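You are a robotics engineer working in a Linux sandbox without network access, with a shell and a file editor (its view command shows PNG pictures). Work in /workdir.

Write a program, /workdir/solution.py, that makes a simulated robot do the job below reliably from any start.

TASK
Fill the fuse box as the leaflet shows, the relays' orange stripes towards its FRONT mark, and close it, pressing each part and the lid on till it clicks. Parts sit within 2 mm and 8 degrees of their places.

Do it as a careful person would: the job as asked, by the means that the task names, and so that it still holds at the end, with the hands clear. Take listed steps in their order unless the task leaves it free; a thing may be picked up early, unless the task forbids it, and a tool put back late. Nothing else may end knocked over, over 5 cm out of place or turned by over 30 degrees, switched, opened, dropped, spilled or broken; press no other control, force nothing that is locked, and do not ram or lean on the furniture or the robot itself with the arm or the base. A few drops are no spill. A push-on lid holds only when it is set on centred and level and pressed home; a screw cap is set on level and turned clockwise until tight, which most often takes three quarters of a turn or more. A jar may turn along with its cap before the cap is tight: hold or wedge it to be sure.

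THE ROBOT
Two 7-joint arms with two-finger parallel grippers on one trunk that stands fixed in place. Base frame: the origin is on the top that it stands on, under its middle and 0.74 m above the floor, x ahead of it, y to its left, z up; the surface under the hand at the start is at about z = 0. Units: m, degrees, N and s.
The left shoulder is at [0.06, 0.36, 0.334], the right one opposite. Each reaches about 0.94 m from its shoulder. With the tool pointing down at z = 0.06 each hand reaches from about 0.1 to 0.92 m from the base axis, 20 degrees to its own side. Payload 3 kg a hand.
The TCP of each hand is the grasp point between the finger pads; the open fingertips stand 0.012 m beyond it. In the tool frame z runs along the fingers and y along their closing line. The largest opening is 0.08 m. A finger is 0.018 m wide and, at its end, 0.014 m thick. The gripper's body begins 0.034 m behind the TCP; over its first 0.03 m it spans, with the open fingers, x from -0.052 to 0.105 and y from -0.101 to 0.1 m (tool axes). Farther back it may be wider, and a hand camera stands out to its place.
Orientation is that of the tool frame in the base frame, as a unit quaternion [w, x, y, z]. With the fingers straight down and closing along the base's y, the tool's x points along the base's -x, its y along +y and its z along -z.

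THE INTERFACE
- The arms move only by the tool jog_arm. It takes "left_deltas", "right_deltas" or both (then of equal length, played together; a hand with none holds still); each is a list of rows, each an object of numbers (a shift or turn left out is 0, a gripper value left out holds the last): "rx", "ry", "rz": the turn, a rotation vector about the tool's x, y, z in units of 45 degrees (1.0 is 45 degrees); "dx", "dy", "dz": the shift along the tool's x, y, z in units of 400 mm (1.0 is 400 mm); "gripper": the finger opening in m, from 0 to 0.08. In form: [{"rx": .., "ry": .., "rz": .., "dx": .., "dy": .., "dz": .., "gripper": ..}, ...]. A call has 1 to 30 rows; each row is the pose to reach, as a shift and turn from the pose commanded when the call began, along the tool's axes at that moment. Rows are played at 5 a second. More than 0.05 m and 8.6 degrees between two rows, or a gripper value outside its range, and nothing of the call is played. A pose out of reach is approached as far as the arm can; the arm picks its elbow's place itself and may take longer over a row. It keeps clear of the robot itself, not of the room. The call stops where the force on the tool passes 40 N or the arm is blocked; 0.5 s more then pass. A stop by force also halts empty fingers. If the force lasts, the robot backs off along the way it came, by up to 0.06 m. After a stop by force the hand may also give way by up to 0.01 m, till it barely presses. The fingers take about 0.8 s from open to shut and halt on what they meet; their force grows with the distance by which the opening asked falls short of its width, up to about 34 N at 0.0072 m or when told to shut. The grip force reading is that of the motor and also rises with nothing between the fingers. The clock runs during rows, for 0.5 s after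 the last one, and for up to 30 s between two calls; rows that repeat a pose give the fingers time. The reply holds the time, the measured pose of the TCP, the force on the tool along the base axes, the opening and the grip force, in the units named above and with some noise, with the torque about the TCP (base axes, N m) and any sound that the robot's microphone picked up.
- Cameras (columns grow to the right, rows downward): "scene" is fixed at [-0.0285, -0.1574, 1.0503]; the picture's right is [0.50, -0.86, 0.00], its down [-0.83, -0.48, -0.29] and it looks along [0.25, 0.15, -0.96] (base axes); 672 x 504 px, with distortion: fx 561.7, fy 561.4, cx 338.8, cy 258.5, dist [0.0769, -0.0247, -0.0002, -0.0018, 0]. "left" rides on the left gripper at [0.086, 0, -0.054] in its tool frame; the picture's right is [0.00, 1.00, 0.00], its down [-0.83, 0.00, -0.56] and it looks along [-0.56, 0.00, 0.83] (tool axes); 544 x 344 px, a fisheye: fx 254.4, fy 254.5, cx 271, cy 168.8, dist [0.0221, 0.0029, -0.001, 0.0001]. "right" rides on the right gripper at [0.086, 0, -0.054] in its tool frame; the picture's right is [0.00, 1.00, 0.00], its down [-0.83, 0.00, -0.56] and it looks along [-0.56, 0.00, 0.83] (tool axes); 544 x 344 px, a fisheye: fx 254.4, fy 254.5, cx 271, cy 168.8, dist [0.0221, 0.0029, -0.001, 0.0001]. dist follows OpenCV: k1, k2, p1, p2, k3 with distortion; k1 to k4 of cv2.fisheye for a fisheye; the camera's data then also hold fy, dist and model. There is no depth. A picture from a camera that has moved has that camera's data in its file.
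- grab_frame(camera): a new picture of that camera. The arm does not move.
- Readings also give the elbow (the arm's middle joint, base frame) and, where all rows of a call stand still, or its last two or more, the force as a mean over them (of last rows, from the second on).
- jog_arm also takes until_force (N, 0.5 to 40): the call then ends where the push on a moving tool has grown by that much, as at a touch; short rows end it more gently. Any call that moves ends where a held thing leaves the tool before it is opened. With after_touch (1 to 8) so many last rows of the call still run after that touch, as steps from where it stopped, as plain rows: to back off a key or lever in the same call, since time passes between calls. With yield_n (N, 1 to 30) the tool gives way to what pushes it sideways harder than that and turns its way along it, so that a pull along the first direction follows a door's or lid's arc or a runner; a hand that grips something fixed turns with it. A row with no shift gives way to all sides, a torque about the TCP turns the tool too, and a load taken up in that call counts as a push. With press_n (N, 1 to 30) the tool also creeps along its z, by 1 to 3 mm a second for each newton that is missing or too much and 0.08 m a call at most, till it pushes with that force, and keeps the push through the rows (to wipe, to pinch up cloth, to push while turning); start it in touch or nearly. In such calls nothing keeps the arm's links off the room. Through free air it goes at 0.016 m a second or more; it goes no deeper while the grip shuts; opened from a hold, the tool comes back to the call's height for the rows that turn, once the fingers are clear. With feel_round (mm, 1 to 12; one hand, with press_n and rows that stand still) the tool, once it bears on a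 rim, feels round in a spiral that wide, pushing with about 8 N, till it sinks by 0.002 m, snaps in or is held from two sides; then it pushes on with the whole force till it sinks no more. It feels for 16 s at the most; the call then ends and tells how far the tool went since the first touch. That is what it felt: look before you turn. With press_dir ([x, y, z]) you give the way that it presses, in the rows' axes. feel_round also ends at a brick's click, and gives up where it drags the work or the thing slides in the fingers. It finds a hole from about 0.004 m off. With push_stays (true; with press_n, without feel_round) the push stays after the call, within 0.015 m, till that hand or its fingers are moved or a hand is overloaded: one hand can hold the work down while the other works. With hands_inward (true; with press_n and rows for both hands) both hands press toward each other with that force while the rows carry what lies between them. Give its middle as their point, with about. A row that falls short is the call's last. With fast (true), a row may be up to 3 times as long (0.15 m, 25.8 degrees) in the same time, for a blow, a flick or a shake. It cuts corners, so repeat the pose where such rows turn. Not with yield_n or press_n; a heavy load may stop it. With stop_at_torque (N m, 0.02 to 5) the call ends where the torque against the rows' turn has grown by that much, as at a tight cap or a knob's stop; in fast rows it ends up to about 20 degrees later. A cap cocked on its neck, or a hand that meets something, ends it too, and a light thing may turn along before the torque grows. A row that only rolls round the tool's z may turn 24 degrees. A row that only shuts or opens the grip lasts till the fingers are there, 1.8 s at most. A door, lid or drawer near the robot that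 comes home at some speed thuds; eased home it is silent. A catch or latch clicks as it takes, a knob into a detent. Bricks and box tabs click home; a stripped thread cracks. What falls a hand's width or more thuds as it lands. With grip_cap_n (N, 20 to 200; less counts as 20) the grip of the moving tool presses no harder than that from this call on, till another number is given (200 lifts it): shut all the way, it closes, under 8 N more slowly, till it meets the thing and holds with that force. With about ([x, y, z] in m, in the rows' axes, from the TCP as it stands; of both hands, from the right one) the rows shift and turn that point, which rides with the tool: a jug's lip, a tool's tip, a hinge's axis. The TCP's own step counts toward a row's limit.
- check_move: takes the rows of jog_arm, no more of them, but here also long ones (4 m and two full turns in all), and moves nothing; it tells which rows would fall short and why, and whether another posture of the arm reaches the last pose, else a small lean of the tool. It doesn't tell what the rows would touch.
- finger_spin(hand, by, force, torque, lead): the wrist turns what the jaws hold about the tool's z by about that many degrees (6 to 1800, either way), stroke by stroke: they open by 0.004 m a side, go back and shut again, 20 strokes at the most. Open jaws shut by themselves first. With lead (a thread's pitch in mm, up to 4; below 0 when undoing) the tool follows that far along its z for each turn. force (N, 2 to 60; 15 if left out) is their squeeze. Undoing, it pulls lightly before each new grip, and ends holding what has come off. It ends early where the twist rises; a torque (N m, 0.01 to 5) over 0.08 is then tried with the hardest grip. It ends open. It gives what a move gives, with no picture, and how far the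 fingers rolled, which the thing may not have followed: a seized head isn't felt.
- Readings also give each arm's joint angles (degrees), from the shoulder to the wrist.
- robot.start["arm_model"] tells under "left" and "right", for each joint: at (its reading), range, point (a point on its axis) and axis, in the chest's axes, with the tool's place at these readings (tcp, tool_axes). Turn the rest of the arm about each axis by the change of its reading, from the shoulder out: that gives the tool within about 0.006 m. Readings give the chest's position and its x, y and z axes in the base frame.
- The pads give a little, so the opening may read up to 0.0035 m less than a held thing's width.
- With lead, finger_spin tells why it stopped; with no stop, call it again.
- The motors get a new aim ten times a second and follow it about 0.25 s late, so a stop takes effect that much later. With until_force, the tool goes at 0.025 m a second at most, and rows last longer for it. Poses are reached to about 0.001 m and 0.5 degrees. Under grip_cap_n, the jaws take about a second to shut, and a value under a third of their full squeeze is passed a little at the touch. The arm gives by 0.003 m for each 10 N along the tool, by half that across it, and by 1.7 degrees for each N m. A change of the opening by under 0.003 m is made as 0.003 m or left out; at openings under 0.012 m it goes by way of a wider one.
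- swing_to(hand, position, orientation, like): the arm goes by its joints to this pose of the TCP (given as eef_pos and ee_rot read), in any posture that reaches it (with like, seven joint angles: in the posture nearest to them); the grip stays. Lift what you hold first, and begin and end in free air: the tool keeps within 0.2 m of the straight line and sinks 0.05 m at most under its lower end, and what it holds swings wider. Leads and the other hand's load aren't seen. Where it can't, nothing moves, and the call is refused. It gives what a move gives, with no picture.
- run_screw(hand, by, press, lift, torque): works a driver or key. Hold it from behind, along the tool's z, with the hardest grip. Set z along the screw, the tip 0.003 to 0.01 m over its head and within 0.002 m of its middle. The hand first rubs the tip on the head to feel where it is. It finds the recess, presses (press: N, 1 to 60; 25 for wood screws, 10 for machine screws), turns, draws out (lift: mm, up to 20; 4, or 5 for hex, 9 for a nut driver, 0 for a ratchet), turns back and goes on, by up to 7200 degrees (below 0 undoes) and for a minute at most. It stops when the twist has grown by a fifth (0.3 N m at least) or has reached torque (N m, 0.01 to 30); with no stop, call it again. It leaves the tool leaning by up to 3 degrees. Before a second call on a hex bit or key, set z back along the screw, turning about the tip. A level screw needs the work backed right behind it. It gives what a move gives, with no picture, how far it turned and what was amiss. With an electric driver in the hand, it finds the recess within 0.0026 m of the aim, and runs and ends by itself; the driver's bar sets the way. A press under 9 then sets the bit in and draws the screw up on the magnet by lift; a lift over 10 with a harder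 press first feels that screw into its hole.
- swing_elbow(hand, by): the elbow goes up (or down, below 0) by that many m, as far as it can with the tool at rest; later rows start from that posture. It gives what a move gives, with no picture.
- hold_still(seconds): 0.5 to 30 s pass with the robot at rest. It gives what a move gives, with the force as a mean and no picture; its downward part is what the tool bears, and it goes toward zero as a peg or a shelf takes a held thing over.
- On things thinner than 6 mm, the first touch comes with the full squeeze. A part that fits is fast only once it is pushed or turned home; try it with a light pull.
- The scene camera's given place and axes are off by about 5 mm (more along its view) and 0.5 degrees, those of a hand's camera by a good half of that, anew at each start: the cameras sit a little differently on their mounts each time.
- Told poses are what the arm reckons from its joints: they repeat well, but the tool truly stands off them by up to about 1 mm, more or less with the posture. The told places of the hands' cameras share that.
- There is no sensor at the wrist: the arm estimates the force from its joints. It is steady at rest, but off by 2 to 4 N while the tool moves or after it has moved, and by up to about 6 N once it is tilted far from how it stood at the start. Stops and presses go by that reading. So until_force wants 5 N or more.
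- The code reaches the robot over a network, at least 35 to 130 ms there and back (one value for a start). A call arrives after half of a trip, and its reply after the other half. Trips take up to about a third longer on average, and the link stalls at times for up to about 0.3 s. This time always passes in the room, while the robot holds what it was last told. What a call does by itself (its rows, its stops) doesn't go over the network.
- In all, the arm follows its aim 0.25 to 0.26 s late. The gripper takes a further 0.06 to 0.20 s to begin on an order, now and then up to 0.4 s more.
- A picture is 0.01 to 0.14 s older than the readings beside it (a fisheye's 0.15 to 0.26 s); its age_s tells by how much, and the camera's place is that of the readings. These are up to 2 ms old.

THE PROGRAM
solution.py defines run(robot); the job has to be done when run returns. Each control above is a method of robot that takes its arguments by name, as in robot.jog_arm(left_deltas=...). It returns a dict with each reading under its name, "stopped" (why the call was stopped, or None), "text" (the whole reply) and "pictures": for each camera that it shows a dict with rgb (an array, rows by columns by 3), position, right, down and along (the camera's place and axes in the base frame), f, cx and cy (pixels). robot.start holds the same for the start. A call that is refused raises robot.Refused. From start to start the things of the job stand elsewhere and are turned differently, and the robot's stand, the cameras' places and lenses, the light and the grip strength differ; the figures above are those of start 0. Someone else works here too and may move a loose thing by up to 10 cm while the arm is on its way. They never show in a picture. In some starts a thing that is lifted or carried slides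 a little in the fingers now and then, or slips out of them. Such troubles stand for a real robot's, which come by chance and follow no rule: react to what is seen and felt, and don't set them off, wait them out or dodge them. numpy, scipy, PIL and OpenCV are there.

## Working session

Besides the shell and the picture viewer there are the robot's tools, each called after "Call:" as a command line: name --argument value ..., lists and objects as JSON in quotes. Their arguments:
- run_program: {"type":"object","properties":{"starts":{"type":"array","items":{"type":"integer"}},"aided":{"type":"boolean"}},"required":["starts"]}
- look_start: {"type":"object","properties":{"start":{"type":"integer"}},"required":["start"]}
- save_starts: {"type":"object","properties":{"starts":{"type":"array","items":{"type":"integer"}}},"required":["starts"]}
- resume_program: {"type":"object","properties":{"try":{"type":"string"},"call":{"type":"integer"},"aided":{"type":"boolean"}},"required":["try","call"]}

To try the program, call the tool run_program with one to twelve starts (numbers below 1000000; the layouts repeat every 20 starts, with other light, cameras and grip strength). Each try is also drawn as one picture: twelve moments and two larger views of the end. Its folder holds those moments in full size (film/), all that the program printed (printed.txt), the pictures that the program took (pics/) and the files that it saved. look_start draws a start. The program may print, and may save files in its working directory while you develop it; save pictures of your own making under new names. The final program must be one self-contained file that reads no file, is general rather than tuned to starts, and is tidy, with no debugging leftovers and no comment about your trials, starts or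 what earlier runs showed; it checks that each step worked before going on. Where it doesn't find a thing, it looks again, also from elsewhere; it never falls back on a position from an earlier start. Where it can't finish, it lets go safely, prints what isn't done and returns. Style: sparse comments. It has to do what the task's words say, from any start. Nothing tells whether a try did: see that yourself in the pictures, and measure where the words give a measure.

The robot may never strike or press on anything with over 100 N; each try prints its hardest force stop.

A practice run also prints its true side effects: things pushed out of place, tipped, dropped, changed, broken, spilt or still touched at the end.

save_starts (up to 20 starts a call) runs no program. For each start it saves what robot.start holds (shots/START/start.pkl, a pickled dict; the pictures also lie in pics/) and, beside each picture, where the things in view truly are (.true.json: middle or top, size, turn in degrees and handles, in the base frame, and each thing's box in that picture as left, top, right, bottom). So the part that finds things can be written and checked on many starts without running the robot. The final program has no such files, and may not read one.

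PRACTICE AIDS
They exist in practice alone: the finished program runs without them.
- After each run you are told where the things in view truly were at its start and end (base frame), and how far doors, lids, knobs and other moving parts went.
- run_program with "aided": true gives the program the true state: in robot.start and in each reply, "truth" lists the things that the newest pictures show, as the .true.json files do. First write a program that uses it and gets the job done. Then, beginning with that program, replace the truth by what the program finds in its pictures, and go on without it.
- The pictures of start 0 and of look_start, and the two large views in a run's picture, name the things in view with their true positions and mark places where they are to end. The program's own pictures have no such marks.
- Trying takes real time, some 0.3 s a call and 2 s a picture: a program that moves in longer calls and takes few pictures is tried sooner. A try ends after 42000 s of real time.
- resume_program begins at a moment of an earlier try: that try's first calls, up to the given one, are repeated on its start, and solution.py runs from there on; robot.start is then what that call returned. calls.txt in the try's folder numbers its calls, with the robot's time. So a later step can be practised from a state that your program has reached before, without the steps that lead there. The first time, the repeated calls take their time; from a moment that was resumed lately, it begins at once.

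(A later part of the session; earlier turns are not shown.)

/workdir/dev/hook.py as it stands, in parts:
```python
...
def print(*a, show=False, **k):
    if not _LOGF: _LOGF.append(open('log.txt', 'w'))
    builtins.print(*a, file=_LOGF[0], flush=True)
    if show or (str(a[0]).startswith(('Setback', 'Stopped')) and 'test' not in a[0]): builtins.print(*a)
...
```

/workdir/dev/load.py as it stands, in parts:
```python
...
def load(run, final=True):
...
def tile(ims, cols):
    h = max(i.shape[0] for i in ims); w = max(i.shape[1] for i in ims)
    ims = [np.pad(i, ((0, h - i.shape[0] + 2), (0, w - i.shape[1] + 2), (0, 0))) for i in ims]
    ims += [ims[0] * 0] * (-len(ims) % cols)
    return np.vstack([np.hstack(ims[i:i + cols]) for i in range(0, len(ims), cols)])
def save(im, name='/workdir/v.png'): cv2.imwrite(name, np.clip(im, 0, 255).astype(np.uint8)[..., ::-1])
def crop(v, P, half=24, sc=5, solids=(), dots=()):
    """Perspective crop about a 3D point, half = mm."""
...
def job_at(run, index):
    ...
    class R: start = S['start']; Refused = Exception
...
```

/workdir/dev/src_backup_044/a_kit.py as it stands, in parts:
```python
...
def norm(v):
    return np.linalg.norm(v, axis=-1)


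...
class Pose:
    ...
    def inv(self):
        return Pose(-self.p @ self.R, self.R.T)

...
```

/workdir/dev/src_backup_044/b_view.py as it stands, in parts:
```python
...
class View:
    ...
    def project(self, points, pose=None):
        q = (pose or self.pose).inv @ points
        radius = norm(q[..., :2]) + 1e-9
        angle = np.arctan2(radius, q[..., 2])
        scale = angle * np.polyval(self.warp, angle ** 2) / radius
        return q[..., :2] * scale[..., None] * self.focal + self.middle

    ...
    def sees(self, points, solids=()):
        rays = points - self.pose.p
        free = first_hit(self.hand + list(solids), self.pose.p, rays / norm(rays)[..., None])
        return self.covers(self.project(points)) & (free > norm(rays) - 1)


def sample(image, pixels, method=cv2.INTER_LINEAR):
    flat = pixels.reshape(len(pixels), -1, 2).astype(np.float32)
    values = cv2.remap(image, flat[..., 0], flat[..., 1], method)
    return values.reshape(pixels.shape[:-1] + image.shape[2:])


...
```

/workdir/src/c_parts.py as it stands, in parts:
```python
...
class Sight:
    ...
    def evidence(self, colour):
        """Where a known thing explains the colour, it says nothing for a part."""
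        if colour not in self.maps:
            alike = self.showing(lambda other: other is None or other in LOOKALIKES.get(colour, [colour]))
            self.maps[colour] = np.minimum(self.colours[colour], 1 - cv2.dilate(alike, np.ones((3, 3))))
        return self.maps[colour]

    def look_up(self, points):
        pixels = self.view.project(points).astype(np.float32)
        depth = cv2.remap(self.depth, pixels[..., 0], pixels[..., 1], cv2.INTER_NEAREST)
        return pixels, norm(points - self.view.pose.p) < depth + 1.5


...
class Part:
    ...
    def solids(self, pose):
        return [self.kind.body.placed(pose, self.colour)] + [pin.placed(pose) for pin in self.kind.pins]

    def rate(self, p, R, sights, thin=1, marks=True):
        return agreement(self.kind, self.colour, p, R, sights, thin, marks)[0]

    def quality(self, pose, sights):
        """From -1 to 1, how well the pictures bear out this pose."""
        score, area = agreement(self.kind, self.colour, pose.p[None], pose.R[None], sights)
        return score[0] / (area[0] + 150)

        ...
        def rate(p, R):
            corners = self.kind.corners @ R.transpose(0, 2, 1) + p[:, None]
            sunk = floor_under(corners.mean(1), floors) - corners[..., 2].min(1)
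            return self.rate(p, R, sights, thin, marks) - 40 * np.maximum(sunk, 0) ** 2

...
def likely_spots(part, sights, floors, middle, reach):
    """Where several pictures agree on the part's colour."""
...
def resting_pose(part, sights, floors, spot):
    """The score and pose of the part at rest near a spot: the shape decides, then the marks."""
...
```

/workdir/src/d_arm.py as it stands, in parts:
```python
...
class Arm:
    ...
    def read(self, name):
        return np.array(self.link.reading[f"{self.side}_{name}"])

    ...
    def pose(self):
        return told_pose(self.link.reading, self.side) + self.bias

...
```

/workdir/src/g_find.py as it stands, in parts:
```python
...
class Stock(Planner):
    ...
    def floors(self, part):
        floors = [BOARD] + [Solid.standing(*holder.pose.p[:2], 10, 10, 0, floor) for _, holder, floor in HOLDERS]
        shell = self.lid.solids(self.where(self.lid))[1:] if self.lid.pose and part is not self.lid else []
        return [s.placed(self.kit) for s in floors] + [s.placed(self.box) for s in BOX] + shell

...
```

View /workdir/runs/045_start422/film.png

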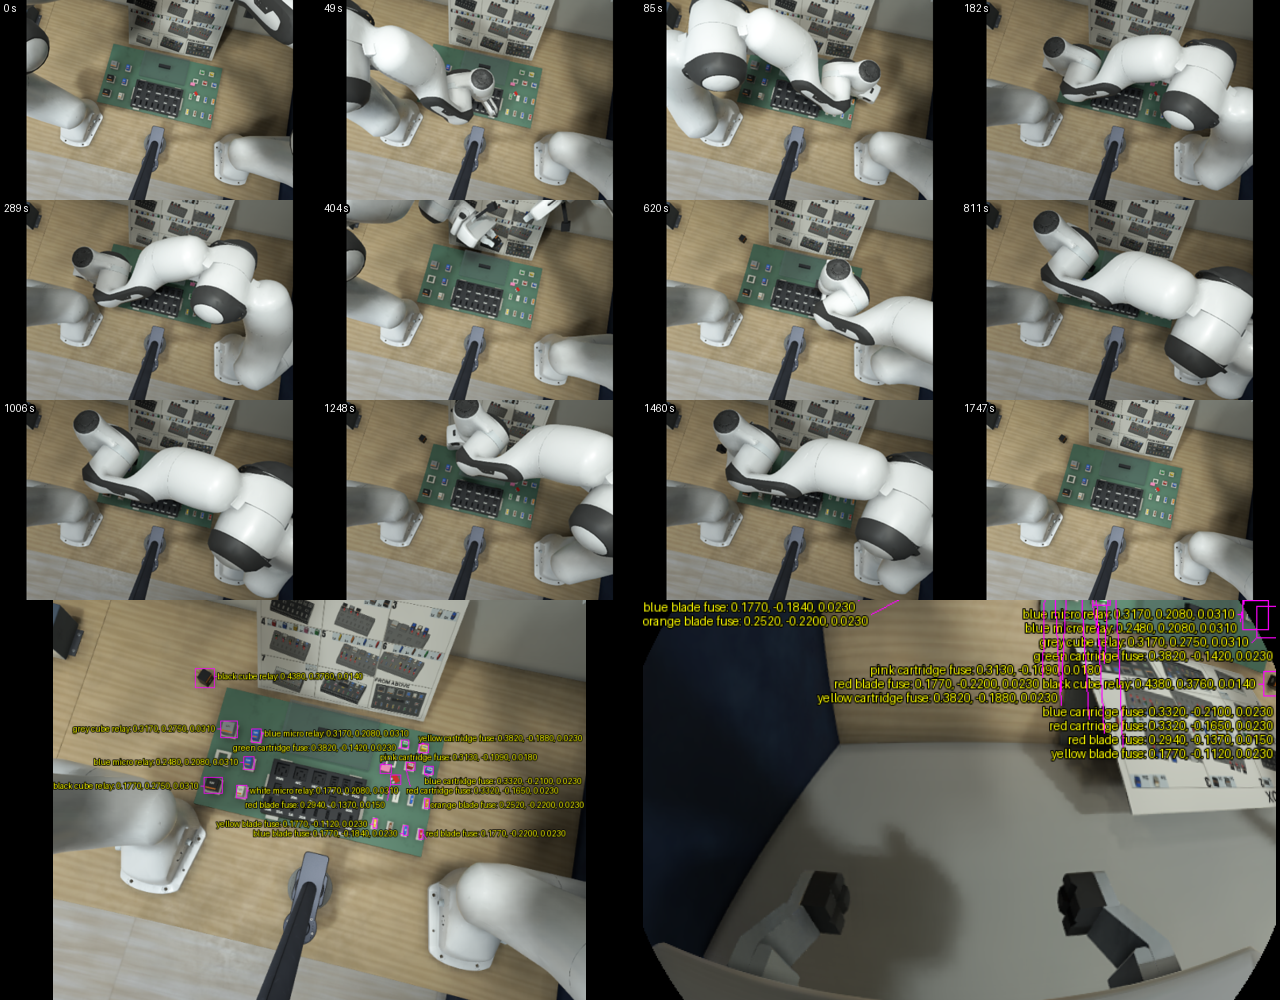

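```bash
cd /workdir && sed -n 126,275p runs/045_start422/log.txt | cut -c1-150 | grep -v "^  [0-9]* [0-9]*s . swi" | awk 'NR<75 || /view|find|Set/'
```

```text
stripe [0.92 0.51 0.39 0.51]
  147 295s r jog4 p[248.9 275.3  69.1] r[  -0.2   -0.  -179.9] F[0 0 3] w35.6 J[ 50  44  26  99 -26  43 -91]  
  148 298s r jog11 p[248.5 275.5  53.4] r[  -0.2   -0.  -179.9] F[ 1 -1  3] w35.6 J[ 51  46  25  99 -27  42 -90]  
  149 299s r jog2 p[248.5 275.6  53.3] r[  -0.2   -0.  -179.9] F[ 1 -1  3] w27.3 J[ 51  46  25  99 -27  42 -90]  
held [-0.46 -0.    4.62] [  0.18   0.   180.  ]
  150 301s r jog9 p[248.6 275.6  64.8] r[  -0.2   -0.  -179.9] F[2 0 1] w27.3 J[ 50  45  26  99 -27  42 -91]  
CHECK 4 insert call 150
  151 303s r jog6 p[248.4 275.1 116.8] r[  -0.2   -0.  -179.9] F[ 1  1 -1] w27.3 J[ 48  39  28 100 -24  47 -92]  
  REFUSED a part slipped out of the fingers
Setback: a part slipped out of the fingers.
  155 308s r jog5 p[248.8 130.6 146.2] r[  -0.4   -0.2 -179.9] F[2 0 2] w0.0 J[  44   14   24  132  -10   35 -104]  
  157 314s r jog30 p[225.5  39.6 180.2] r[ 0.1  0.1 -0.1] F[2 0 2] w79.8 J[ 50  -5  17 150   3  35  66]  
  158 view 30
box 19 [-0.06 -0.13  0.08] [ 0.41 -0.27  0.08]
board [(267, array([-0.03, -0.05, -0.01])), (266, array([-0.03, -0.05, -0.01]))]
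CHECK 5 search black cube relay call 158
  160 323s r jog30 p[242.1 106.3 136. ] r[  -0.5   -0.  -164.1] F[ 0 -1  3] w79.8 J[  46   12   22  137   -8   32 -121]  
  161 326s r jog13 p[248.1 131.  120.1] r[ -0.1  -0.1 -90.2] F[ 0 -1  2] w79.8 J[  37   20   31  132  -19   33 -188]  
  162 view 31
  164 334s r jog30 p[247.7 131.1 119.8] r[-0.6  0.5 73.7] F[ 2 -1  2] w79.8 J[ 67  17   2 132  -2  32  -4]  
  165 337s r jog13 p[247.9 131.3 120.3] r[ 0.1  0.  -0.1] F[1 0 1] w79.8 J[ 79  17 -10 132   6  31  65]  
  166 view 32
  168 341s r jog17 p[248.1 131.3 119.7] r[-0.1  0.  89.7] F[0 0 1] w79.8 J[ 66  17   3 132  -2  31 -19]  
  169 view 33
  171 346s r jog17 p[248.  130.6 119.7] r[ -0.2   0.4 179.7] F[ 1 -2  1] w79.8 J[  52   17   17  132  -10   32 -104]  
  172 view 34
measure black cube relay  q-0.86 rough [-3.5 -2.8 -3.5] [-1.2 -0.1 -0.7] fine [-3.9 -1.7 -3.5] [ 0.5 -1.5 -1.8]
find black cube relay 4 [5446] (array([ 97.17, 151.99,  26.  ]), array([ 0.4 ,  0.92, -0.  ]), array([ 0.92, -0.4 ,  0.  ]))
CHECK 6 advance black cube relay call 172
PLAN black cube relay pass left 2.2
  174 366s r jog14 p[345.1 -44.5 230.6] r[ -4.    1.5 114.8] F[ 1 -1  2] w79.8 J[ 41 -12   8 148  -3  44 -64]  
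  176 369s r jog2 p[ 519.4 -359.2  429.4] r[-0.3  0.3  0.3] F[0 0 0] w79.8 J[  0 -18   0 124   0  75   0]  
  178 374s l jog21 p[275.3 130.8  89.9] r[  15.     9.7 -112.8] F[-1  0  1] w35.9 J[ 26  -2  23 165 -30  26 -37]  
  179 375s l jog2 p[276.1 130.6  73.1] r[  15.1    9.7 -113. ] F[-1  1  1] w35.9 J[ 24   2  22 164 -39  24 -30]  
  180 view 35
  181 378s l jog6 p[288.9 161.8  82.8] r[  15.     9.7 -113.1] F[-2  2 -1] w35.9 J[ 22  -2  20 168 -37  23 -37]  
  182 379s l jog3 p[290.8 166.3  63.9] r[  15.     9.7 -113.1] F[0 2 1] w35.9 J[ 20   3  18 166 -48  21 -29]  
  183 view 36
first 0.80
measure black cube relay flat q0.68 rough [ 0.5 -0.4 -0. ] [-0.  -0.  -1.2] fine [ 0.6  0.6 -0. ] [-0.   0.  -1.3]
  184 381s l jog4 p[293.4 170.4  48.4] r[  15.2    9.6 -114.2] F[0 1 1] w35.9 J[ 20   8  15 164 -57  20 -24]  
  185 384s l jog11 p[294.8 174.1  33.2] r[  15.2    9.6 -114.2] F[-1  0  2] w35.9 J[ 21  12  13 162 -65  19 -18]  
  186 385s l jog2 p[294.8 174.1  33.2] r[  15.2    9.6 -114.2] F[-1  0  2] w28.1 J[ 21  12  13 162 -65  19 -18]  
held [17.3  -0.   12.56] [ 80.24 -80.24 -61.48]
  187 387s l jog9 p[294.6 174.6  44.9] r[  15.2    9.6 -114.2] F[-2  1 -2] w28.1 J[ 20   8  14 164 -60  20 -22]  
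CHECK 7 hand_over call 187
  188 389s l jog6 p[295.1 174.1  97.1] r[  15.2    9.6 -114. ] F[-2  0 -3] w28.1 J[ 22  -6  18 169 -32  24 -44]  
  190 396s l jog30 p[397.6 117.9 273.2] r[-17.1  66.4  69. ] F[ 2 -3 -4] w28.1 J[  8  -2   4 139  55  86  63]  
  191 398s l jog6 p[415.6 107.5 304.9] r[-22.5  87.9  85. ] F[ 2 -3 -6] w28.1 J[  6  -1   2 141  72  92  76]  
  193 401s r jog16 p[432.1 -80.3 395.4] r[46.7  1.6 61.6] F[2 0 2] w35.6 J[ 21 -12   0 127  43  81 -58]  
  194 402s r jog2 p[434.2 -81.  397.2] r[47.4  1.1 61.1] F[ 1 -1  1] w35.6 J[ 21 -12  -1 127  44  81 -58]  
  195 404s l jog7 p[376.4  17.  288. ] r[-22.5  87.9  85. ] F[ 4 -1 -5] w28.1 J[ 13  -1  10 144  84  83  75]  
  196 406s r jog7 p[431.3   8.8 360.1] r[47.4  1.1 61.1] F[0 0 2] w35.6 J[ 26  -4   5 124  49  71 -55]  
  197 view 37
  198 409s r jog6 p[396.4 -24.1 327.6] r[47.4  1.1 61.1] F[4 2 2] w35.6 J[ 25 -10   5 135  50  69 -60]  
  199 view 38
measure black cube relay  q0.46 rough [3.7 4.5 1.9] [-3.9  0.5  6.5] fine [3.4 4.2 1.9] [-8.4  3.1  8.2]
  200 411s r jog4 p[396.3  -6.1 319.1] r[42.2 11.5 66.7] F[ 1 -1  2] w35.6 J[ 26  -2   7 126  41  75 -55]  
  201 414s r jog11 p[388.3   0.6 307.5] r[42.2 11.5 66.7] F[ 1 -1  2] w35.6 J[ 27  -2   7 128  42  73 -55]  
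  202 416s r jog2 p[388.2   0.7 307.4] r[42.2 11.5 66.7] F[ 1 -1  2] w26.8 J[ 27  -2   7 128  42  73 -55]  
stripe [0.48 0.49 0.44 0.29]
held [ 0.37 -0.    7.79] [  -0.62   -0.   -180.  ]
  203 417s l jog2 p[376.5  17.2 288.1] r[-22.5  87.9  85. ] F[ 4 -1 -4] w34.1 J[ 13  -1  10 144  84  83  75]  
  204 418s l jog3 p[381.9  30.9 291. ] r[-22.5  87.9  85. ] F[ 2 -5 -6] w34.1 J[ 12  -1   8 144  82  84  75]  
  205 420s l jog8 p[424.6 130.7 309.4] r[-22.5  87.9  84.9] F[ 2 -5 -4] w34.1 J[  4   0   0 140  69  95  76]  
  207 425s l jog23 p[518.1 360.  429.3] r[ 0.3 -0.1 -0.1] F[ 0  0 -1] w34.1 J[  1 -18  -1 124  -1  74   0]  
CHECK 8 regrip call 207
  REFUSED a part slipped out of the fingers
Setback: a part slipped out of the fingers.
  210 431s r jog5 p[381.3 276.2 150.6] r[ 0.7 -0.4 59.7] F[0 0 0] w0.0 J[59 40  5 87 -4 52  6]  
  212 435s r jog13 p[225.2  39.8 179.4] r[ 0.1 -0.1 -0.1] F[ 1 -1  2] w80.1 J[ 66  -4   2 150   0  34  68]  
  213 view 39
box 19 [-0.    0.13 -0.12] [ 0.44 -0.09 -0.12]
board [(270, array([-0.11,  0.19, -0.02])), (270, array([-0.11,  0.2 , -0.02]))]
  216 view 40
  219 view 41
  222 view 42
  230 view 43
find black cube relay 4 [] None
  233 view 44
  236 view 45
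  240 view 46
  243 view 47
  246 view 48
  255 view 49
  259 view 50
  262 view 51
  265 view 52
  268 view 53
  271 view 54
  274 view 55
  281 view 56
  284 view 57
  287 view 58
  291 view 59
find black cube relay 4 [] None
  294 view 60
  297 view 61
  300 view 62
  307 view 63
find black cube relay 4 [] None
Setback: the black cube relay is nowhere to be seen.
```

```bash
cd /workdir && cat > dev/x.py <<'EOF'
exec(open('/workdir/dev/load.py').read())
L, vs = load('045_start422')
j = job_at('045_start422', 9)
part = j.parts[0]
T = np.array([438, 376, 14.])
print('kit', j.kit.inv @ T, 'last', part.pose.p)
ims=[]
for v in vs[40:64]:
    s = v.sees(T[None])[0]
    print(v.index, v.side[0], (j.kit.inv @ v.tool.p).round(), round(np.degrees(np.arctan2(-v.tool.R[1,0], -v.tool.R[0,0]))), s, v.project(T[None]).round(), round(norm(T - v.pose.p)))
    if s: ims.append(crop(v, T, 60, 2))
wide = vs[44:56]
sights = j.sights(wide, part)
print([ (j.kit.inv @ s).round() for s in likely_spots(part, sights, j.floors(part), j.kit @ (40,0,0), (300,480))])
for s in j.sights(vs[40:56], part):
    px, vis = s.look_up(T[None,None])
    print(s.view.index, vis[0,0], sample(s.evidence('black'), px)[0,0], sample(s.colours['black'], px)[0,0], s.things[s.shows[int(np.clip(px[0,0,1],0,343)), int(np.clip(px[0,0,0],0,543))]].colour, sample(s.view.rgb, px)[0,0])
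save(tile(ims, 5))
EOF
python dev/x.py
```

```text
kit [231.69 336.38  14.  ] last [175.33 236.68  48.  ]
40 r [175. 237. 119.] 0 True [[382. 199.]] 234
41 r [175. 236. 120.] 90 True [[211. 234.]] 251
42 r [175. 237. 120.] 180 True [[122.  73.]] 192
43 l [175. 236. 120.] -90 False [[369.  -4.]] 169
44 l [  60. -190.  231.] -90 False [[ 412. -246.]] 546
45 l [  61. -191.  231.] 0 True [[522. 198.]] 644
46 l [  61. -191.  231.] 90 True [[202. 310.]] 689
47 l [  60. -191.  231.] 180 False [[-40.  36.]] 598
48 l [ 20.  -1. 230.] -90 False [[ 458. -148.]] 425
49 r [ 61. 191. 229.] -90 False [[428. -21.]] 324
50 r [ 61. 191. 229.] 0 True [[367. 208.]] 397
51 r [ 61. 191. 229.] 90 True [[156. 195.]] 394
52 r [ 61. 190. 229.] 180 False [[127. -47.]] 319
53 r [ 21.   1. 229.] 0 True [[453. 218.]] 520
54 r [ 21.   1. 229.] 90 False [[166. 267.]] 543
55 r [ 21.   0. 229.] 180 False [[ 11. -25.]] 451
56 l [234. 334. 120.] -90 True [[268. 139.]] 178
57 l [234. 334. 119.] 0 True [[275. 139.]] 177
58 l [234. 334. 119.] 90 True [[275. 144.]] 179
59 l [234. 334. 120.] 180 True [[268. 145.]] 180
60 l [  38. -118.  120.] -90 False [[ 484. -258.]] 447
61 l [  38. -119.  121.] 0 False [[528. 249.]] 557
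62 l [  38. -118.  120.] 180 False [[-84.  28.]] 493
63 r [  35. -119.  120.] 90 False [[177. 339.]] 597
[array([233., 335.,   0.]), array([  36., -118.,   12.])]
40 True 0.98266363 0.98266363 wood [38.48 38.16 38.14]
41 True -0.15862253 -0.15862253 wood [30.86 28.31 26.39]
42 True 0.8507756 0.8507756 wood [48.76 48.51 48.99]
43 False 0.0 0.0 wood [0. 0. 0.]
44 False 0.0 0.0 white [0. 0. 0.]
45 True -0.9999996 -0.9999996 wood [96.19 57.97 32.71]
46 True -0.9999999 -0.9999999 wood [51.86 23.04  4.88]
47 False 0.0 0.0 board [0. 0. 0.]
48 False 0.0 0.0 None [0. 0. 0.]
49 False 0.0 0.0 wood [0. 0. 0.]
50 True 0.98245424 0.98245424 wood [43.66 43.38 44.04]
51 True 0.96854913 0.96854913 wood [40.98 41.89 41.91]
52 False 0.0 0.0 wood [0. 0. 0.]
53 True -0.99995404 -0.99995404 wood [97.89 66.42 44.55]
54 False 0.891603 0.891603 grey [18.85 16.06 12.87]
55 False 0.0 0.0 wood [0. 0. 0.]
```

View /workdir/v.png

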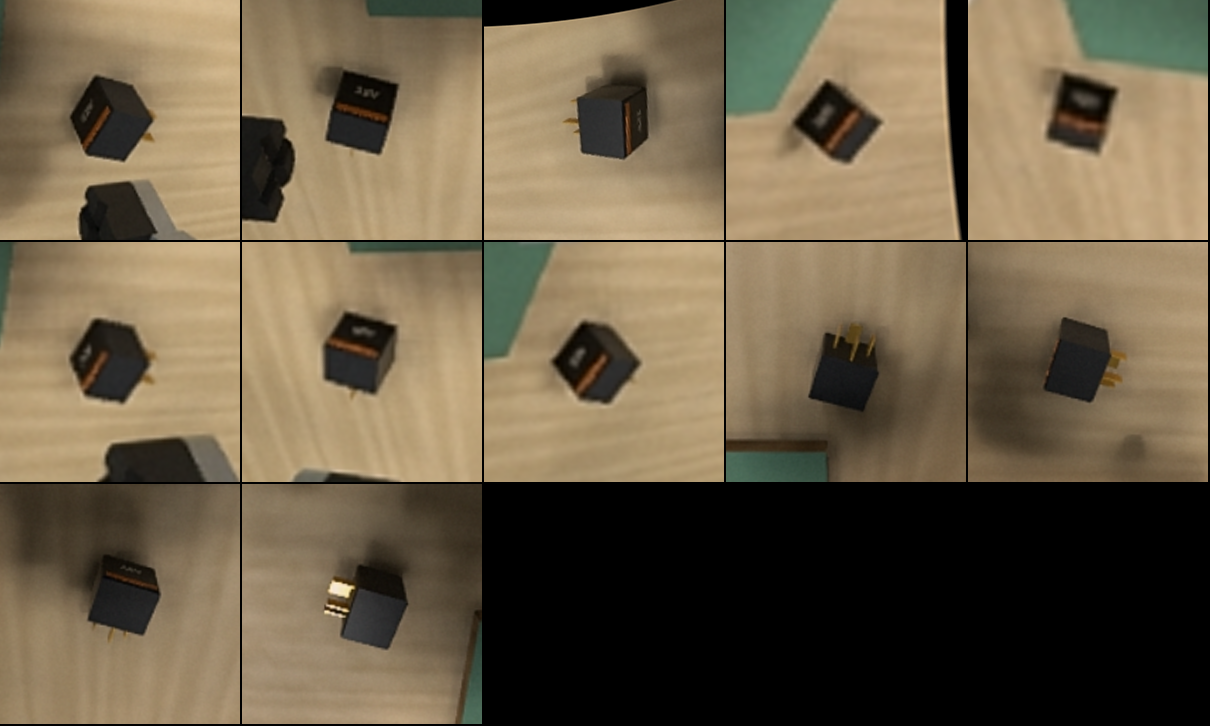

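```bash
cd /workdir && cat > dev/x.py <<'EOF'
exec(open('/workdir/dev/load.py').read())
L, vs = load('045_start422')
j = job_at('045_start422', 9)
part = j.parts[0]
T = np.array([438, 376, 14.])
print(L['views'][56]['gains'], L['views'][50]['gains'])
ss = j.sights(vs[56:60], part)
ims=[]
for s in ss:
    px, vis = s.look_up((T+[0,0,14])[None,None])
    print(s.view.index, sample(s.view.rgb, px)[0,0], {k: round(float(sample(m, px)[0,0]),2) for k,m in s.colours.items() if k in ('black','blue','neutral','board','wood','grey')})
    e = s.evidence('black')
    ims += [s.view.rgb, np.dstack([np.clip(-e,0,1), np.clip(e,0,1), e*0])*255]
save(tile(ims[0::2]+ims[1::2], 4)[::2,::2])
floors=j.floors(part)
for spot in likely_spots(part, ss, floors, j.kit @ (233,335,0), (50,50)):
    sc, pose = resting_pose(part, ss, floors, spot)
    print(j.kit.inv@spot, sc, part.quality(pose, ss))
EOF
python dev/x.py
```

```text
[1.04 0.99 0.98] [1.   0.99 1.01]
56 [24.95 25.67 26.38] {'neutral': 0.95, 'board': -0.95, 'wood': -0.99, 'blue': -1.0, 'black': 0.95, 'grey': -0.02}
57 [30.81 30.97 32.05] {'neutral': 0.97, 'board': -0.97, 'wood': -0.99, 'blue': -1.0, 'black': 0.97, 'grey': 0.0}
58 [34.94 35.38 35.41] {'neutral': 0.97, 'board': -0.97, 'wood': -0.99, 'blue': -1.0, 'black': 0.97, 'grey': -0.13}
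59 [59.26 58.41 59.87] {'neutral': 0.98, 'board': -0.98, 'wood': -0.99, 'blue': -1.0, 'black': 0.45, 'grey': 0.94}
[231.01 330.99   0.  ] 1467.2358458870037 0.15537274382662375
```

View /workdir/v.png

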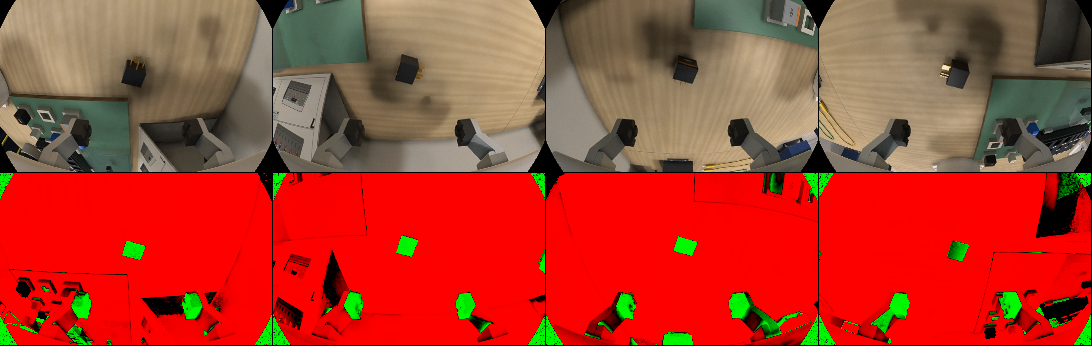

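```bash
cd /workdir && cat > dev/x.py <<'EOF'
exec(open('/workdir/dev/load.py').read())
L, vs = load('045_start422')
j = job_at('045_start422', 9)
part = j.parts[0]
T = np.array([438, 376, 14.])
ss = j.sights(vs[56:60], part)
floors=j.floors(part)
spot = likely_spots(part, ss, floors, j.kit @ (233,335,0), (50,50))[0]
sc, pose = resting_pose(part, ss, floors, spot)
print(pose.p, pose.R, pose @ part.kind.body.pose.p, sc)
print([ (round(part.quality(pose,[s]),2), s.depth[139,268].round()) for s in ss], [part.rate(pose.p[None], pose.R[None], [s], marks=False) for s in ss])
print(L['arms'])
save(tile([crop(s.view, T, 45, 3, part.solids(pose)) for s in ss], 4))
EOF
python dev/x.py
```

```text
[434.82 358.01  13.31] [[ 0.99  0.01 -0.17]
 [-0.17  0.01 -0.99]
 [-0.01  1.    0.01]] [436.89 370.33  13.19] 1467.2358458870037
[(np.float64(0.17), np.float32(194.0)), (np.float64(0.26), np.float32(193.0)), (np.float64(0.15), np.float32(193.0)), (np.float64(-0.02), np.float32(193.0))] [array([294.9]), array([447.18]), array([378.98]), array([-24.54])]
{'right': (array([0. , 0. , 0.3]), array([ 84.54,   2.45, -53.74]), array([[-0.  , -0.83, -0.56],
       [ 1.  , -0.  , -0.  ],
       [ 0.  , -0.56,  0.83]])), 'left': (array([0.44, 0.14, 0.4 ]), array([ 83.97,  -0.74, -51.9 ]), array([[ 0.  , -0.83, -0.56],
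       [ 1.  ,  0.  ,  0.  ],
       [ 0.  , -0.56,  0.83]]))}
```

View /workdir/v.png

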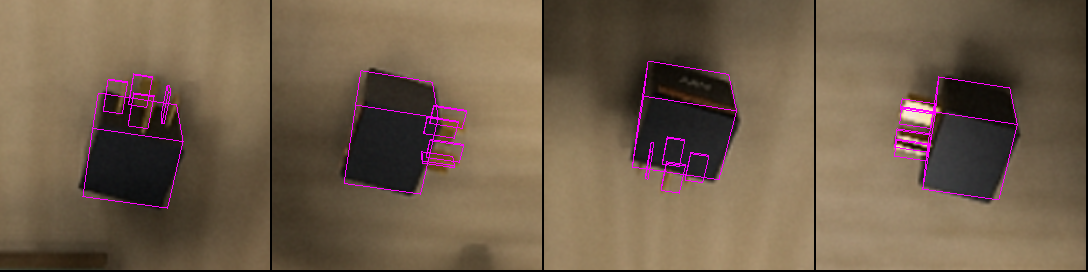

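```bash
cd /workdir && grep -n "CHECK\|Setback\|PLAN\|find \|RESULT\|measure\|REFUSED\|regrip\|held" runs/045_start438/log.txt | cut -c1-200 | sed -n '1,14p;/advance orange/,$p' | head -90
```

```text
38:CHECK 0 survey call 50
69:find orange blade fuse 12 [745] (array([  62.87, -287.32,    0.  ]), array([-0., -0., -1.]), array([-0.51,  0.86, -0.  ]))
70:find yellow blade fuse 12 [2154] (array([ -16.81, -123.12,   14.5 ]), array([-0.25,  0.97, -0.  ]), array([ 0.97,  0.25, -0.  ]))
71:CHECK 1 advance yellow blade fuse call 93
72:PLAN yellow blade fuse drag left 1.2
83:measure yellow blade fuse flat q0.83 rough [-0.1 -0.3  0. ] [ 0.   0.  -0.3] fine [-0.1 -0.1  0. ] [-0.   0.   0.1]
99:CHECK 2 search yellow blade fuse call 119
111:measure yellow blade fuse  q0.84 rough [ 0.9 -0.7  0. ] [0.1 1.1 1.6] fine [ 1.3 -0.8 -0.8] [-1.4 -0.5 -0.1]
112:CHECK 3 advance yellow blade fuse call 135
113:PLAN yellow blade fuse drag left 0.0
121:measure yellow blade fuse flat q0.81 rough [-0.   0.4 -0. ] [-0.  -0.   0.1] fine [-0.1  0.4 -0. ] [0.  0.  0.3]
139:CHECK 4 search yellow blade fuse call 159
151:measure yellow blade fuse  q0.86 rough [-0.6 -0.1  0.1] [ 0.8 -0.2  1.7] fine [-0.4 -0.1 -0.7] [-1.9 -0.1  0.8]
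152:CHECK 5 advance black cube relay call 175
664:CHECK 34 advance orange blade fuse call 563
665:PLAN orange blade fuse pass left 2.3
677:measure orange blade fuse flat q0.61 rough [ 0.9 -0.2 -0. ] [-0.  0.  1.] fine [ 0.7  0.2 -0. ] [-0.   0.  -1.1]
681:held [ 7.26 -0.   20.14] [  0.  179.8   0. ]
683:CHECK 35 hand_over call 579
692:measure orange blade fuse  q0.64 rough [1.1 2.8 0. ] [ 0.9  0.5 16.1] fine [-0.1  2.4  0. ] [ 3.   1.  13.2]
696:held [ 0.98 -0.    9.12] [  -0.38   -0.   -180.  ]
703:CHECK 36 regrip call 599
708:regrip touch 1.2
713:Setback: the fingers did not close on the orange blade fuse.
720:CHECK 37 search orange blade fuse call 613
732:measure orange blade fuse  q-0.14 rough [-1.7 -5.1  2. ] [ 0.2 -0.2 -2.7] fine [-1.3 -7.3  1.6] [ 2.1 -0.6  0.7]
733:find orange blade fuse 4 [2006] (array([196.16, 139.68,  14.5 ]), array([-0.51, -0.86,  0.  ]), array([-0.86,  0.51, -0.  ]))
734:CHECK 38 advance orange blade fuse call 629
735:PLAN orange blade fuse aside right 6.3
747:measure orange blade fuse flat q0.85 rough [-0.1  0.8 -0. ] [-0.  -0.   0.2] fine [-0.6  0.6 -0. ] [ 0.  -0.   0.1]
752:Setback: the fingers did not close on the orange blade fuse.
759:CHECK 39 search orange blade fuse call 650
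772:measure orange blade fuse  q0.87 rough [3.1 5.  0.4] [-1.3 -0.1 -3.4] fine [ 3.4  4.8 -0.2] [-1.8  0.6 -1.9]
773:CHECK 40 advance orange blade fuse call 667
774:PLAN orange blade fuse aside right 6.8
785:measure orange blade fuse flat q0.90 rough [-0.3  0.5  0. ] [-0.  -0.   0.2] fine [-0.7  0.7  0. ] [-0.   0.  -0.9]
789:held [ 3.3 -9.5 13.3] [ -15.57 -119.35 -119.35]
797:Setback: the fingers did not close on the orange blade fuse.
804:CHECK 41 search orange blade fuse call 692
817:measure orange blade fuse  q0.55 rough [ 4.7 -2.   1.6] [-0.8  0.4  9.3] fine [ 4.8 -2.   0.3] [-0.3  0.4 10. ]
818:CHECK 42 advance orange blade fuse call 709
819:PLAN orange blade fuse aside right 6.0
832:measure orange blade fuse flat q0.53 rough [-0.3  0.4  0. ] [-0.   0.  -2.2] fine [-0.7  0.6  0. ] [ 0.   0.  -1.4]
837:Setback: the fingers did not close on the orange blade fuse.
844:CHECK 43 search orange blade fuse call 731
858:measure orange blade fuse  q0.56 rough [1.7 1.3 0.5] [-0.6  0.4  0.3] fine [ 2.   1.5 -0.1] [-1.2  0.5  0.2]
859:CHECK 44 advance orange blade fuse call 749
860:PLAN orange blade fuse aside right 6.2
871:measure orange blade fuse flat q0.54 rough [ 0.  -0.1 -0. ] [-0.   0.  -1.8] fine [-0.6  0.3 -0. ] [ 0.  -0.  -0.4]
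876:Setback: the fingers did not close on the orange blade fuse.
883:CHECK 45 search orange blade fuse call 769
896:measure orange blade fuse  q0.56 rough [1.5 1.9 0.4] [-1.  -0.1 -0.9] fine [ 1.8  2.  -0.5] [ 0.   0.1 -0.5]
897:CHECK 46 advance orange blade fuse call 786
898:PLAN orange blade fuse aside right 6.5
911:measure orange blade fuse flat q0.52 rough [-0.1  0.3 -0. ] [-0.  -0.   4.6] fine [-1.   0.7 -0. ] [-0.   0.   0.4]
916:Setback: the fingers did not close on the orange blade fuse.
923:CHECK 47 search orange blade fuse call 808
936:measure orange blade fuse  q0.58 rough [1.7 1.6 0.4] [-2.6  0.7 -1. ] fine [ 1.9  1.5 -0.4] [ 0.4  0.1 -0.1]
937:CHECK 48 advance orange blade fuse call 825
938:PLAN orange blade fuse aside right 6.6
951:measure orange blade fuse flat q0.52 rough [-0.  -0.2  0. ] [-0.  -0.   0.6] fine [-0.6  0.1  0. ] [-0.  -0.  -0.6]
956:Setback: the fingers did not close on the orange blade fuse.
963:CHECK 49 search orange blade fuse call 847
976:measure orange blade fuse  q0.56 rough [0.9 1.  1. ] [-2.9  0.6  1. ] fine [0.9 1.1 0. ] [-1.6  1.3  1.4]
977:CHECK 50 advance orange blade fuse call 864
978:PLAN orange blade fuse aside left 6.5
986:measure orange blade fuse flat q0.50 rough [ 0.8 -0.1  0. ] [-0.   0.   0.3] fine [-0.2  0.5  0. ] [-0.  -0.  -0.1]
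991:Setback: the fingers did not close on the orange blade fuse.
1001:CHECK 51 search orange blade fuse call 884
1014:measure orange blade fuse  q0.56 rough [1.4 1.2 0.6] [-1.2  1.   0.8] fine [ 1.3  1.3 -0. ] [-1.4  0.7 -0.1]
1015:CHECK 52 advance orange blade fuse call 901
1016:PLAN orange blade fuse aside left 6.6
1024:measure orange blade fuse flat q0.50 rough [ 1.2 -0.4  0. ] [-0.  -0.   5.8] fine [-0.1  0.4  0. ] [-0. -0. -0.]
1029:Setback: the fingers did not close on the orange blade fuse.
1039:CHECK 53 search orange blade fuse call 921
1052:measure orange blade fuse  q0.57 rough [2.2 2.  0.6] [-1.5  0.7  3.2] fine [ 2.   2.1 -0.3] [-0.6  0.1  0.3]
1053:CHECK 54 advance orange blade fuse call 938
1054:PLAN orange blade fuse aside right 6.8
1066:measure orange blade fuse flat q0.50 rough [-0.5  0.5  0. ] [-0.  0.  1.] fine [-0.6  0.5  0. ] [ 0.  -0.   0.4]
1071:Setback: the fingers did not close on the orange blade fuse.
```

```bash
cd /workdir && grep -n "CHECK\|Setback\|PLAN\|find \|RESULT\|REFUSED" runs/045_start436/log.txt | cut -c1-200 | grep -v "insert\|RESULT.*HOME" | head -80; grep -n -B14 -A3 "fell short" runs/045_start436/log.txt | cut -c1-170
```

```text
34:CHECK 0 survey call 45
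70:find blue micro relay 12 [5441] (array([ 82.52, 197.52,  19.5 ]), array([-0.98,  0.19, -0.  ]), array([0.19, 0.98, 0.  ]))
71:find red blade fuse 12 [2391] (array([ -11.24, -262.1 ,   14.5 ]), array([-1.  , -0.01,  0.  ]), array([-0.01,  1.  ,  0.  ]))
72:find green blade fuse 12 [2105] (array([  55.27, -138.59,   14.5 ]), array([ 0.69, -0.73, -0.  ]), array([ 0.73,  0.69, -0.  ]))
73:find blue blade fuse 12 [2624] (array([ -11.4 , -199.57,   14.5 ]), array([ 0.28,  0.96, -0.  ]), array([-0.96,  0.28, -0.  ]))
74:CHECK 1 advance green blade fuse call 93
75:PLAN green blade fuse drag left 0.0
98:CHECK 2 search green blade fuse call 114
113:CHECK 3 advance green blade fuse call 132
114:PLAN green blade fuse drag left 0.5
137:CHECK 4 search green blade fuse call 153
151:CHECK 5 advance blue blade fuse call 170
152:PLAN blue blade fuse drag right 1.1
173:CHECK 6 search blue blade fuse call 189
185:CHECK 7 advance blue blade fuse call 203
186:PLAN blue blade fuse aside left 5.9
205:CHECK 8 advance black cube relay call 220
206:PLAN black cube relay fit right 0.9
246:CHECK 10 advance grey cube relay call 252
247:PLAN grey cube relay fit right 0.9
281:CHECK 12 advance black cube relay call 277
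282:PLAN black cube relay fit right 0.9
315:CHECK 14 advance blue micro relay call 301
316:PLAN blue micro relay fit right 0.9
352:CHECK 16 advance white micro relay call 328
353:PLAN white micro relay fit right 0.9
391:CHECK 18 advance blue micro relay call 357
392:PLAN blue micro relay aside left 3.4
414:CHECK 19 advance blue micro relay call 378
415:PLAN blue micro relay pass left 1.7
430:CHECK 20 hand_over call 390
452:CHECK 21 regrip call 411
486:CHECK 23 advance green cartridge fuse call 436
487:PLAN green cartridge fuse fit right 1.0
521:CHECK 25 advance pink cartridge fuse call 462
522:PLAN pink cartridge fuse fit right 1.0
556:CHECK 27 advance yellow cartridge fuse call 488
557:PLAN yellow cartridge fuse fit left 1.0
595:CHECK 29 advance blue cartridge fuse call 519
596:PLAN blue cartridge fuse fit left 1.0
630:CHECK 31 advance red cartridge fuse call 545
631:PLAN red cartridge fuse fit left 1.0
665:CHECK 33 advance red blade fuse call 571
666:PLAN red blade fuse fit right 1.1
707:CHECK 35 advance blue blade fuse call 605
708:PLAN blue blade fuse fit right 1.2
745:CHECK 37 advance orange blade fuse call 634
746:PLAN orange blade fuse fit left 1.2
784:CHECK 39 advance yellow blade fuse call 665
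785:PLAN yellow blade fuse fit left 1.0
824:CHECK 41 advance red blade fuse call 696
825:PLAN red blade fuse pass left 3.6
840:CHECK 42 hand_over call 708
859:CHECK 43 regrip call 727
891:CHECK 45 advance green blade fuse call 750
892:PLAN green blade fuse aside left 5.4
917:CHECK 46 advance green blade fuse call 774
918:PLAN green blade fuse pass right 3.6
928:Setback: the right hand fell short.
969:CHECK 47 search green blade fuse call 825
1006:find green blade fuse 0 [] None
1133:Setback: the green blade fuse is nowhere to be seen.
1172:CHECK 48 search green blade fuse call 1025
1291:Setback: the green blade fuse is nowhere to be seen.
1331:CHECK 49 search green blade fuse call 1182
1450:Setback: the green blade fuse is nowhere to be seen.
1490:CHECK 50 search green blade fuse call 1339
1613:Setback: the green blade fuse is nowhere to be seen.
1653:CHECK 51 search green blade fuse call 1500
1780:Setback: the green blade fuse is nowhere to be seen.
1793:CHECK 52 search green blade fuse call 1638
1836:find green blade fuse 4 [2075] (array([178.22, 238.4 ,  14.5 ]), array([ 0.73,  0.69, -0.  ]), array([-0.69,  0.73,  0.  ]))
1837:CHECK 53 advance green blade fuse call 1698
1838:PLAN green blade fuse pass left 3.6
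1853:CHECK 54 hand_over call 1710
1872:CHECK 55 regrip call 1729
1905:CHECK 57 advance brown blade fuse call 1753
1906:PLAN brown blade fuse fit left 1.0
1944:CHECK 59 advance blue blade fuse call 1784
1945:PLAN blue blade fuse pass right 3.6
914-  772 1408s l jog7 p[483.3 277.4  39.8] r[  -0.6    0.1 -136.7] F[-1  0  1] w17.7 J[  12   19   -1  148    2   13 -127]  
915-  773 1411s l jog15 p[483.3 277.4  26.6] r[  -0.6    0.1 -136.7] F[0 0 1] w17.7 J[  12   22   -1  148    2   11 -127] stopped in row 12 (left hand): the force on the 
916-  774 1413s l jog7 p[482.6 277.4  44.6] r[  -0.6    0.1 -136.7] F[-1  0 -1] w24.7 J[  12   18   -1  149    2   14 -127]  
917-CHECK 46 advance green blade fuse call 774
918-PLAN green blade fuse pass right 3.6
919-  775 1416s l jog6 p[483.  277.6  88.8] r[  -0.6    0.1 -136.7] F[-1  1  0] w24.7 J[  12   10   -1  150    1   20 -126]  
920-  777 1418s l jog11 p[530.8 306.2 210.6] r[ -0.5  -0.1 -87.9] F[-1  0  0] w24.7 J[ 11  -2  -5 141   0  41 -82]  
921-  778 1421s l swi0 p[619.7 360.3 430.1] r[-0.3 -0.1  0.2] F[-2 -1 -1] w24.7 J[  7  -1  -7 105   0  76   0]  
922-  779 1422s l jog2 p[618.6 359.1 428.7] r[ 0.2  0.3 -0.5] F[-2  0  0] w24.7 J[  7  -1  -7 105   0  76   0]  
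923-  781 1428s r jog26 p[513.7 306.9  89.8] r[ 0.2  0.1 43.2] F[-1  1  0] w27.0 J[ 52  79  14  26 -14  76  15]  
924-  782 1429s r jog2 p[513.5 306.2  86.2] r[ 0.2  0.1 43.1] F[-2  0  0] w27.0 J[ 52  81  14  23 -14  76  15]  
925-  783 view 102
926-  784 1431s r jog6 p[504.8 298.7  86.5] r[ 0.2  0.1 43.2] F[-1  1  0] w27.0 J[ 55  90  21   6 -21  84  14]  
927-  785 1432s r jog6 p[503.9 298.3  87.1] r[ 0.1  0.6 43.1] F[-1  0  0] w27.0 J[ 54  90  21   7 -20  84  14]  
928:Setback: the right hand fell short.
929-  786 1433s r jog5 p[504.2 298.9 116. ] r[ 0.1  0.6 43.2] F[-2  0 -1] w27.0 J[ 54  88  25   7 -24  87  14]  
930-  787 1436s r swi0 p[504.3 298.8 115.9] r[ 0.1  0.5 43.2] F[-2  0  0] w27.0 J[  53   93  130    6 -129   91   15]  
931-  check right hand would fall short: row 2, 3, 4, 5, 6, 7, 8, 9, 10, 11, 12, 13, 14 (row 2: the arm would meet the other arm; short by 0.0
```

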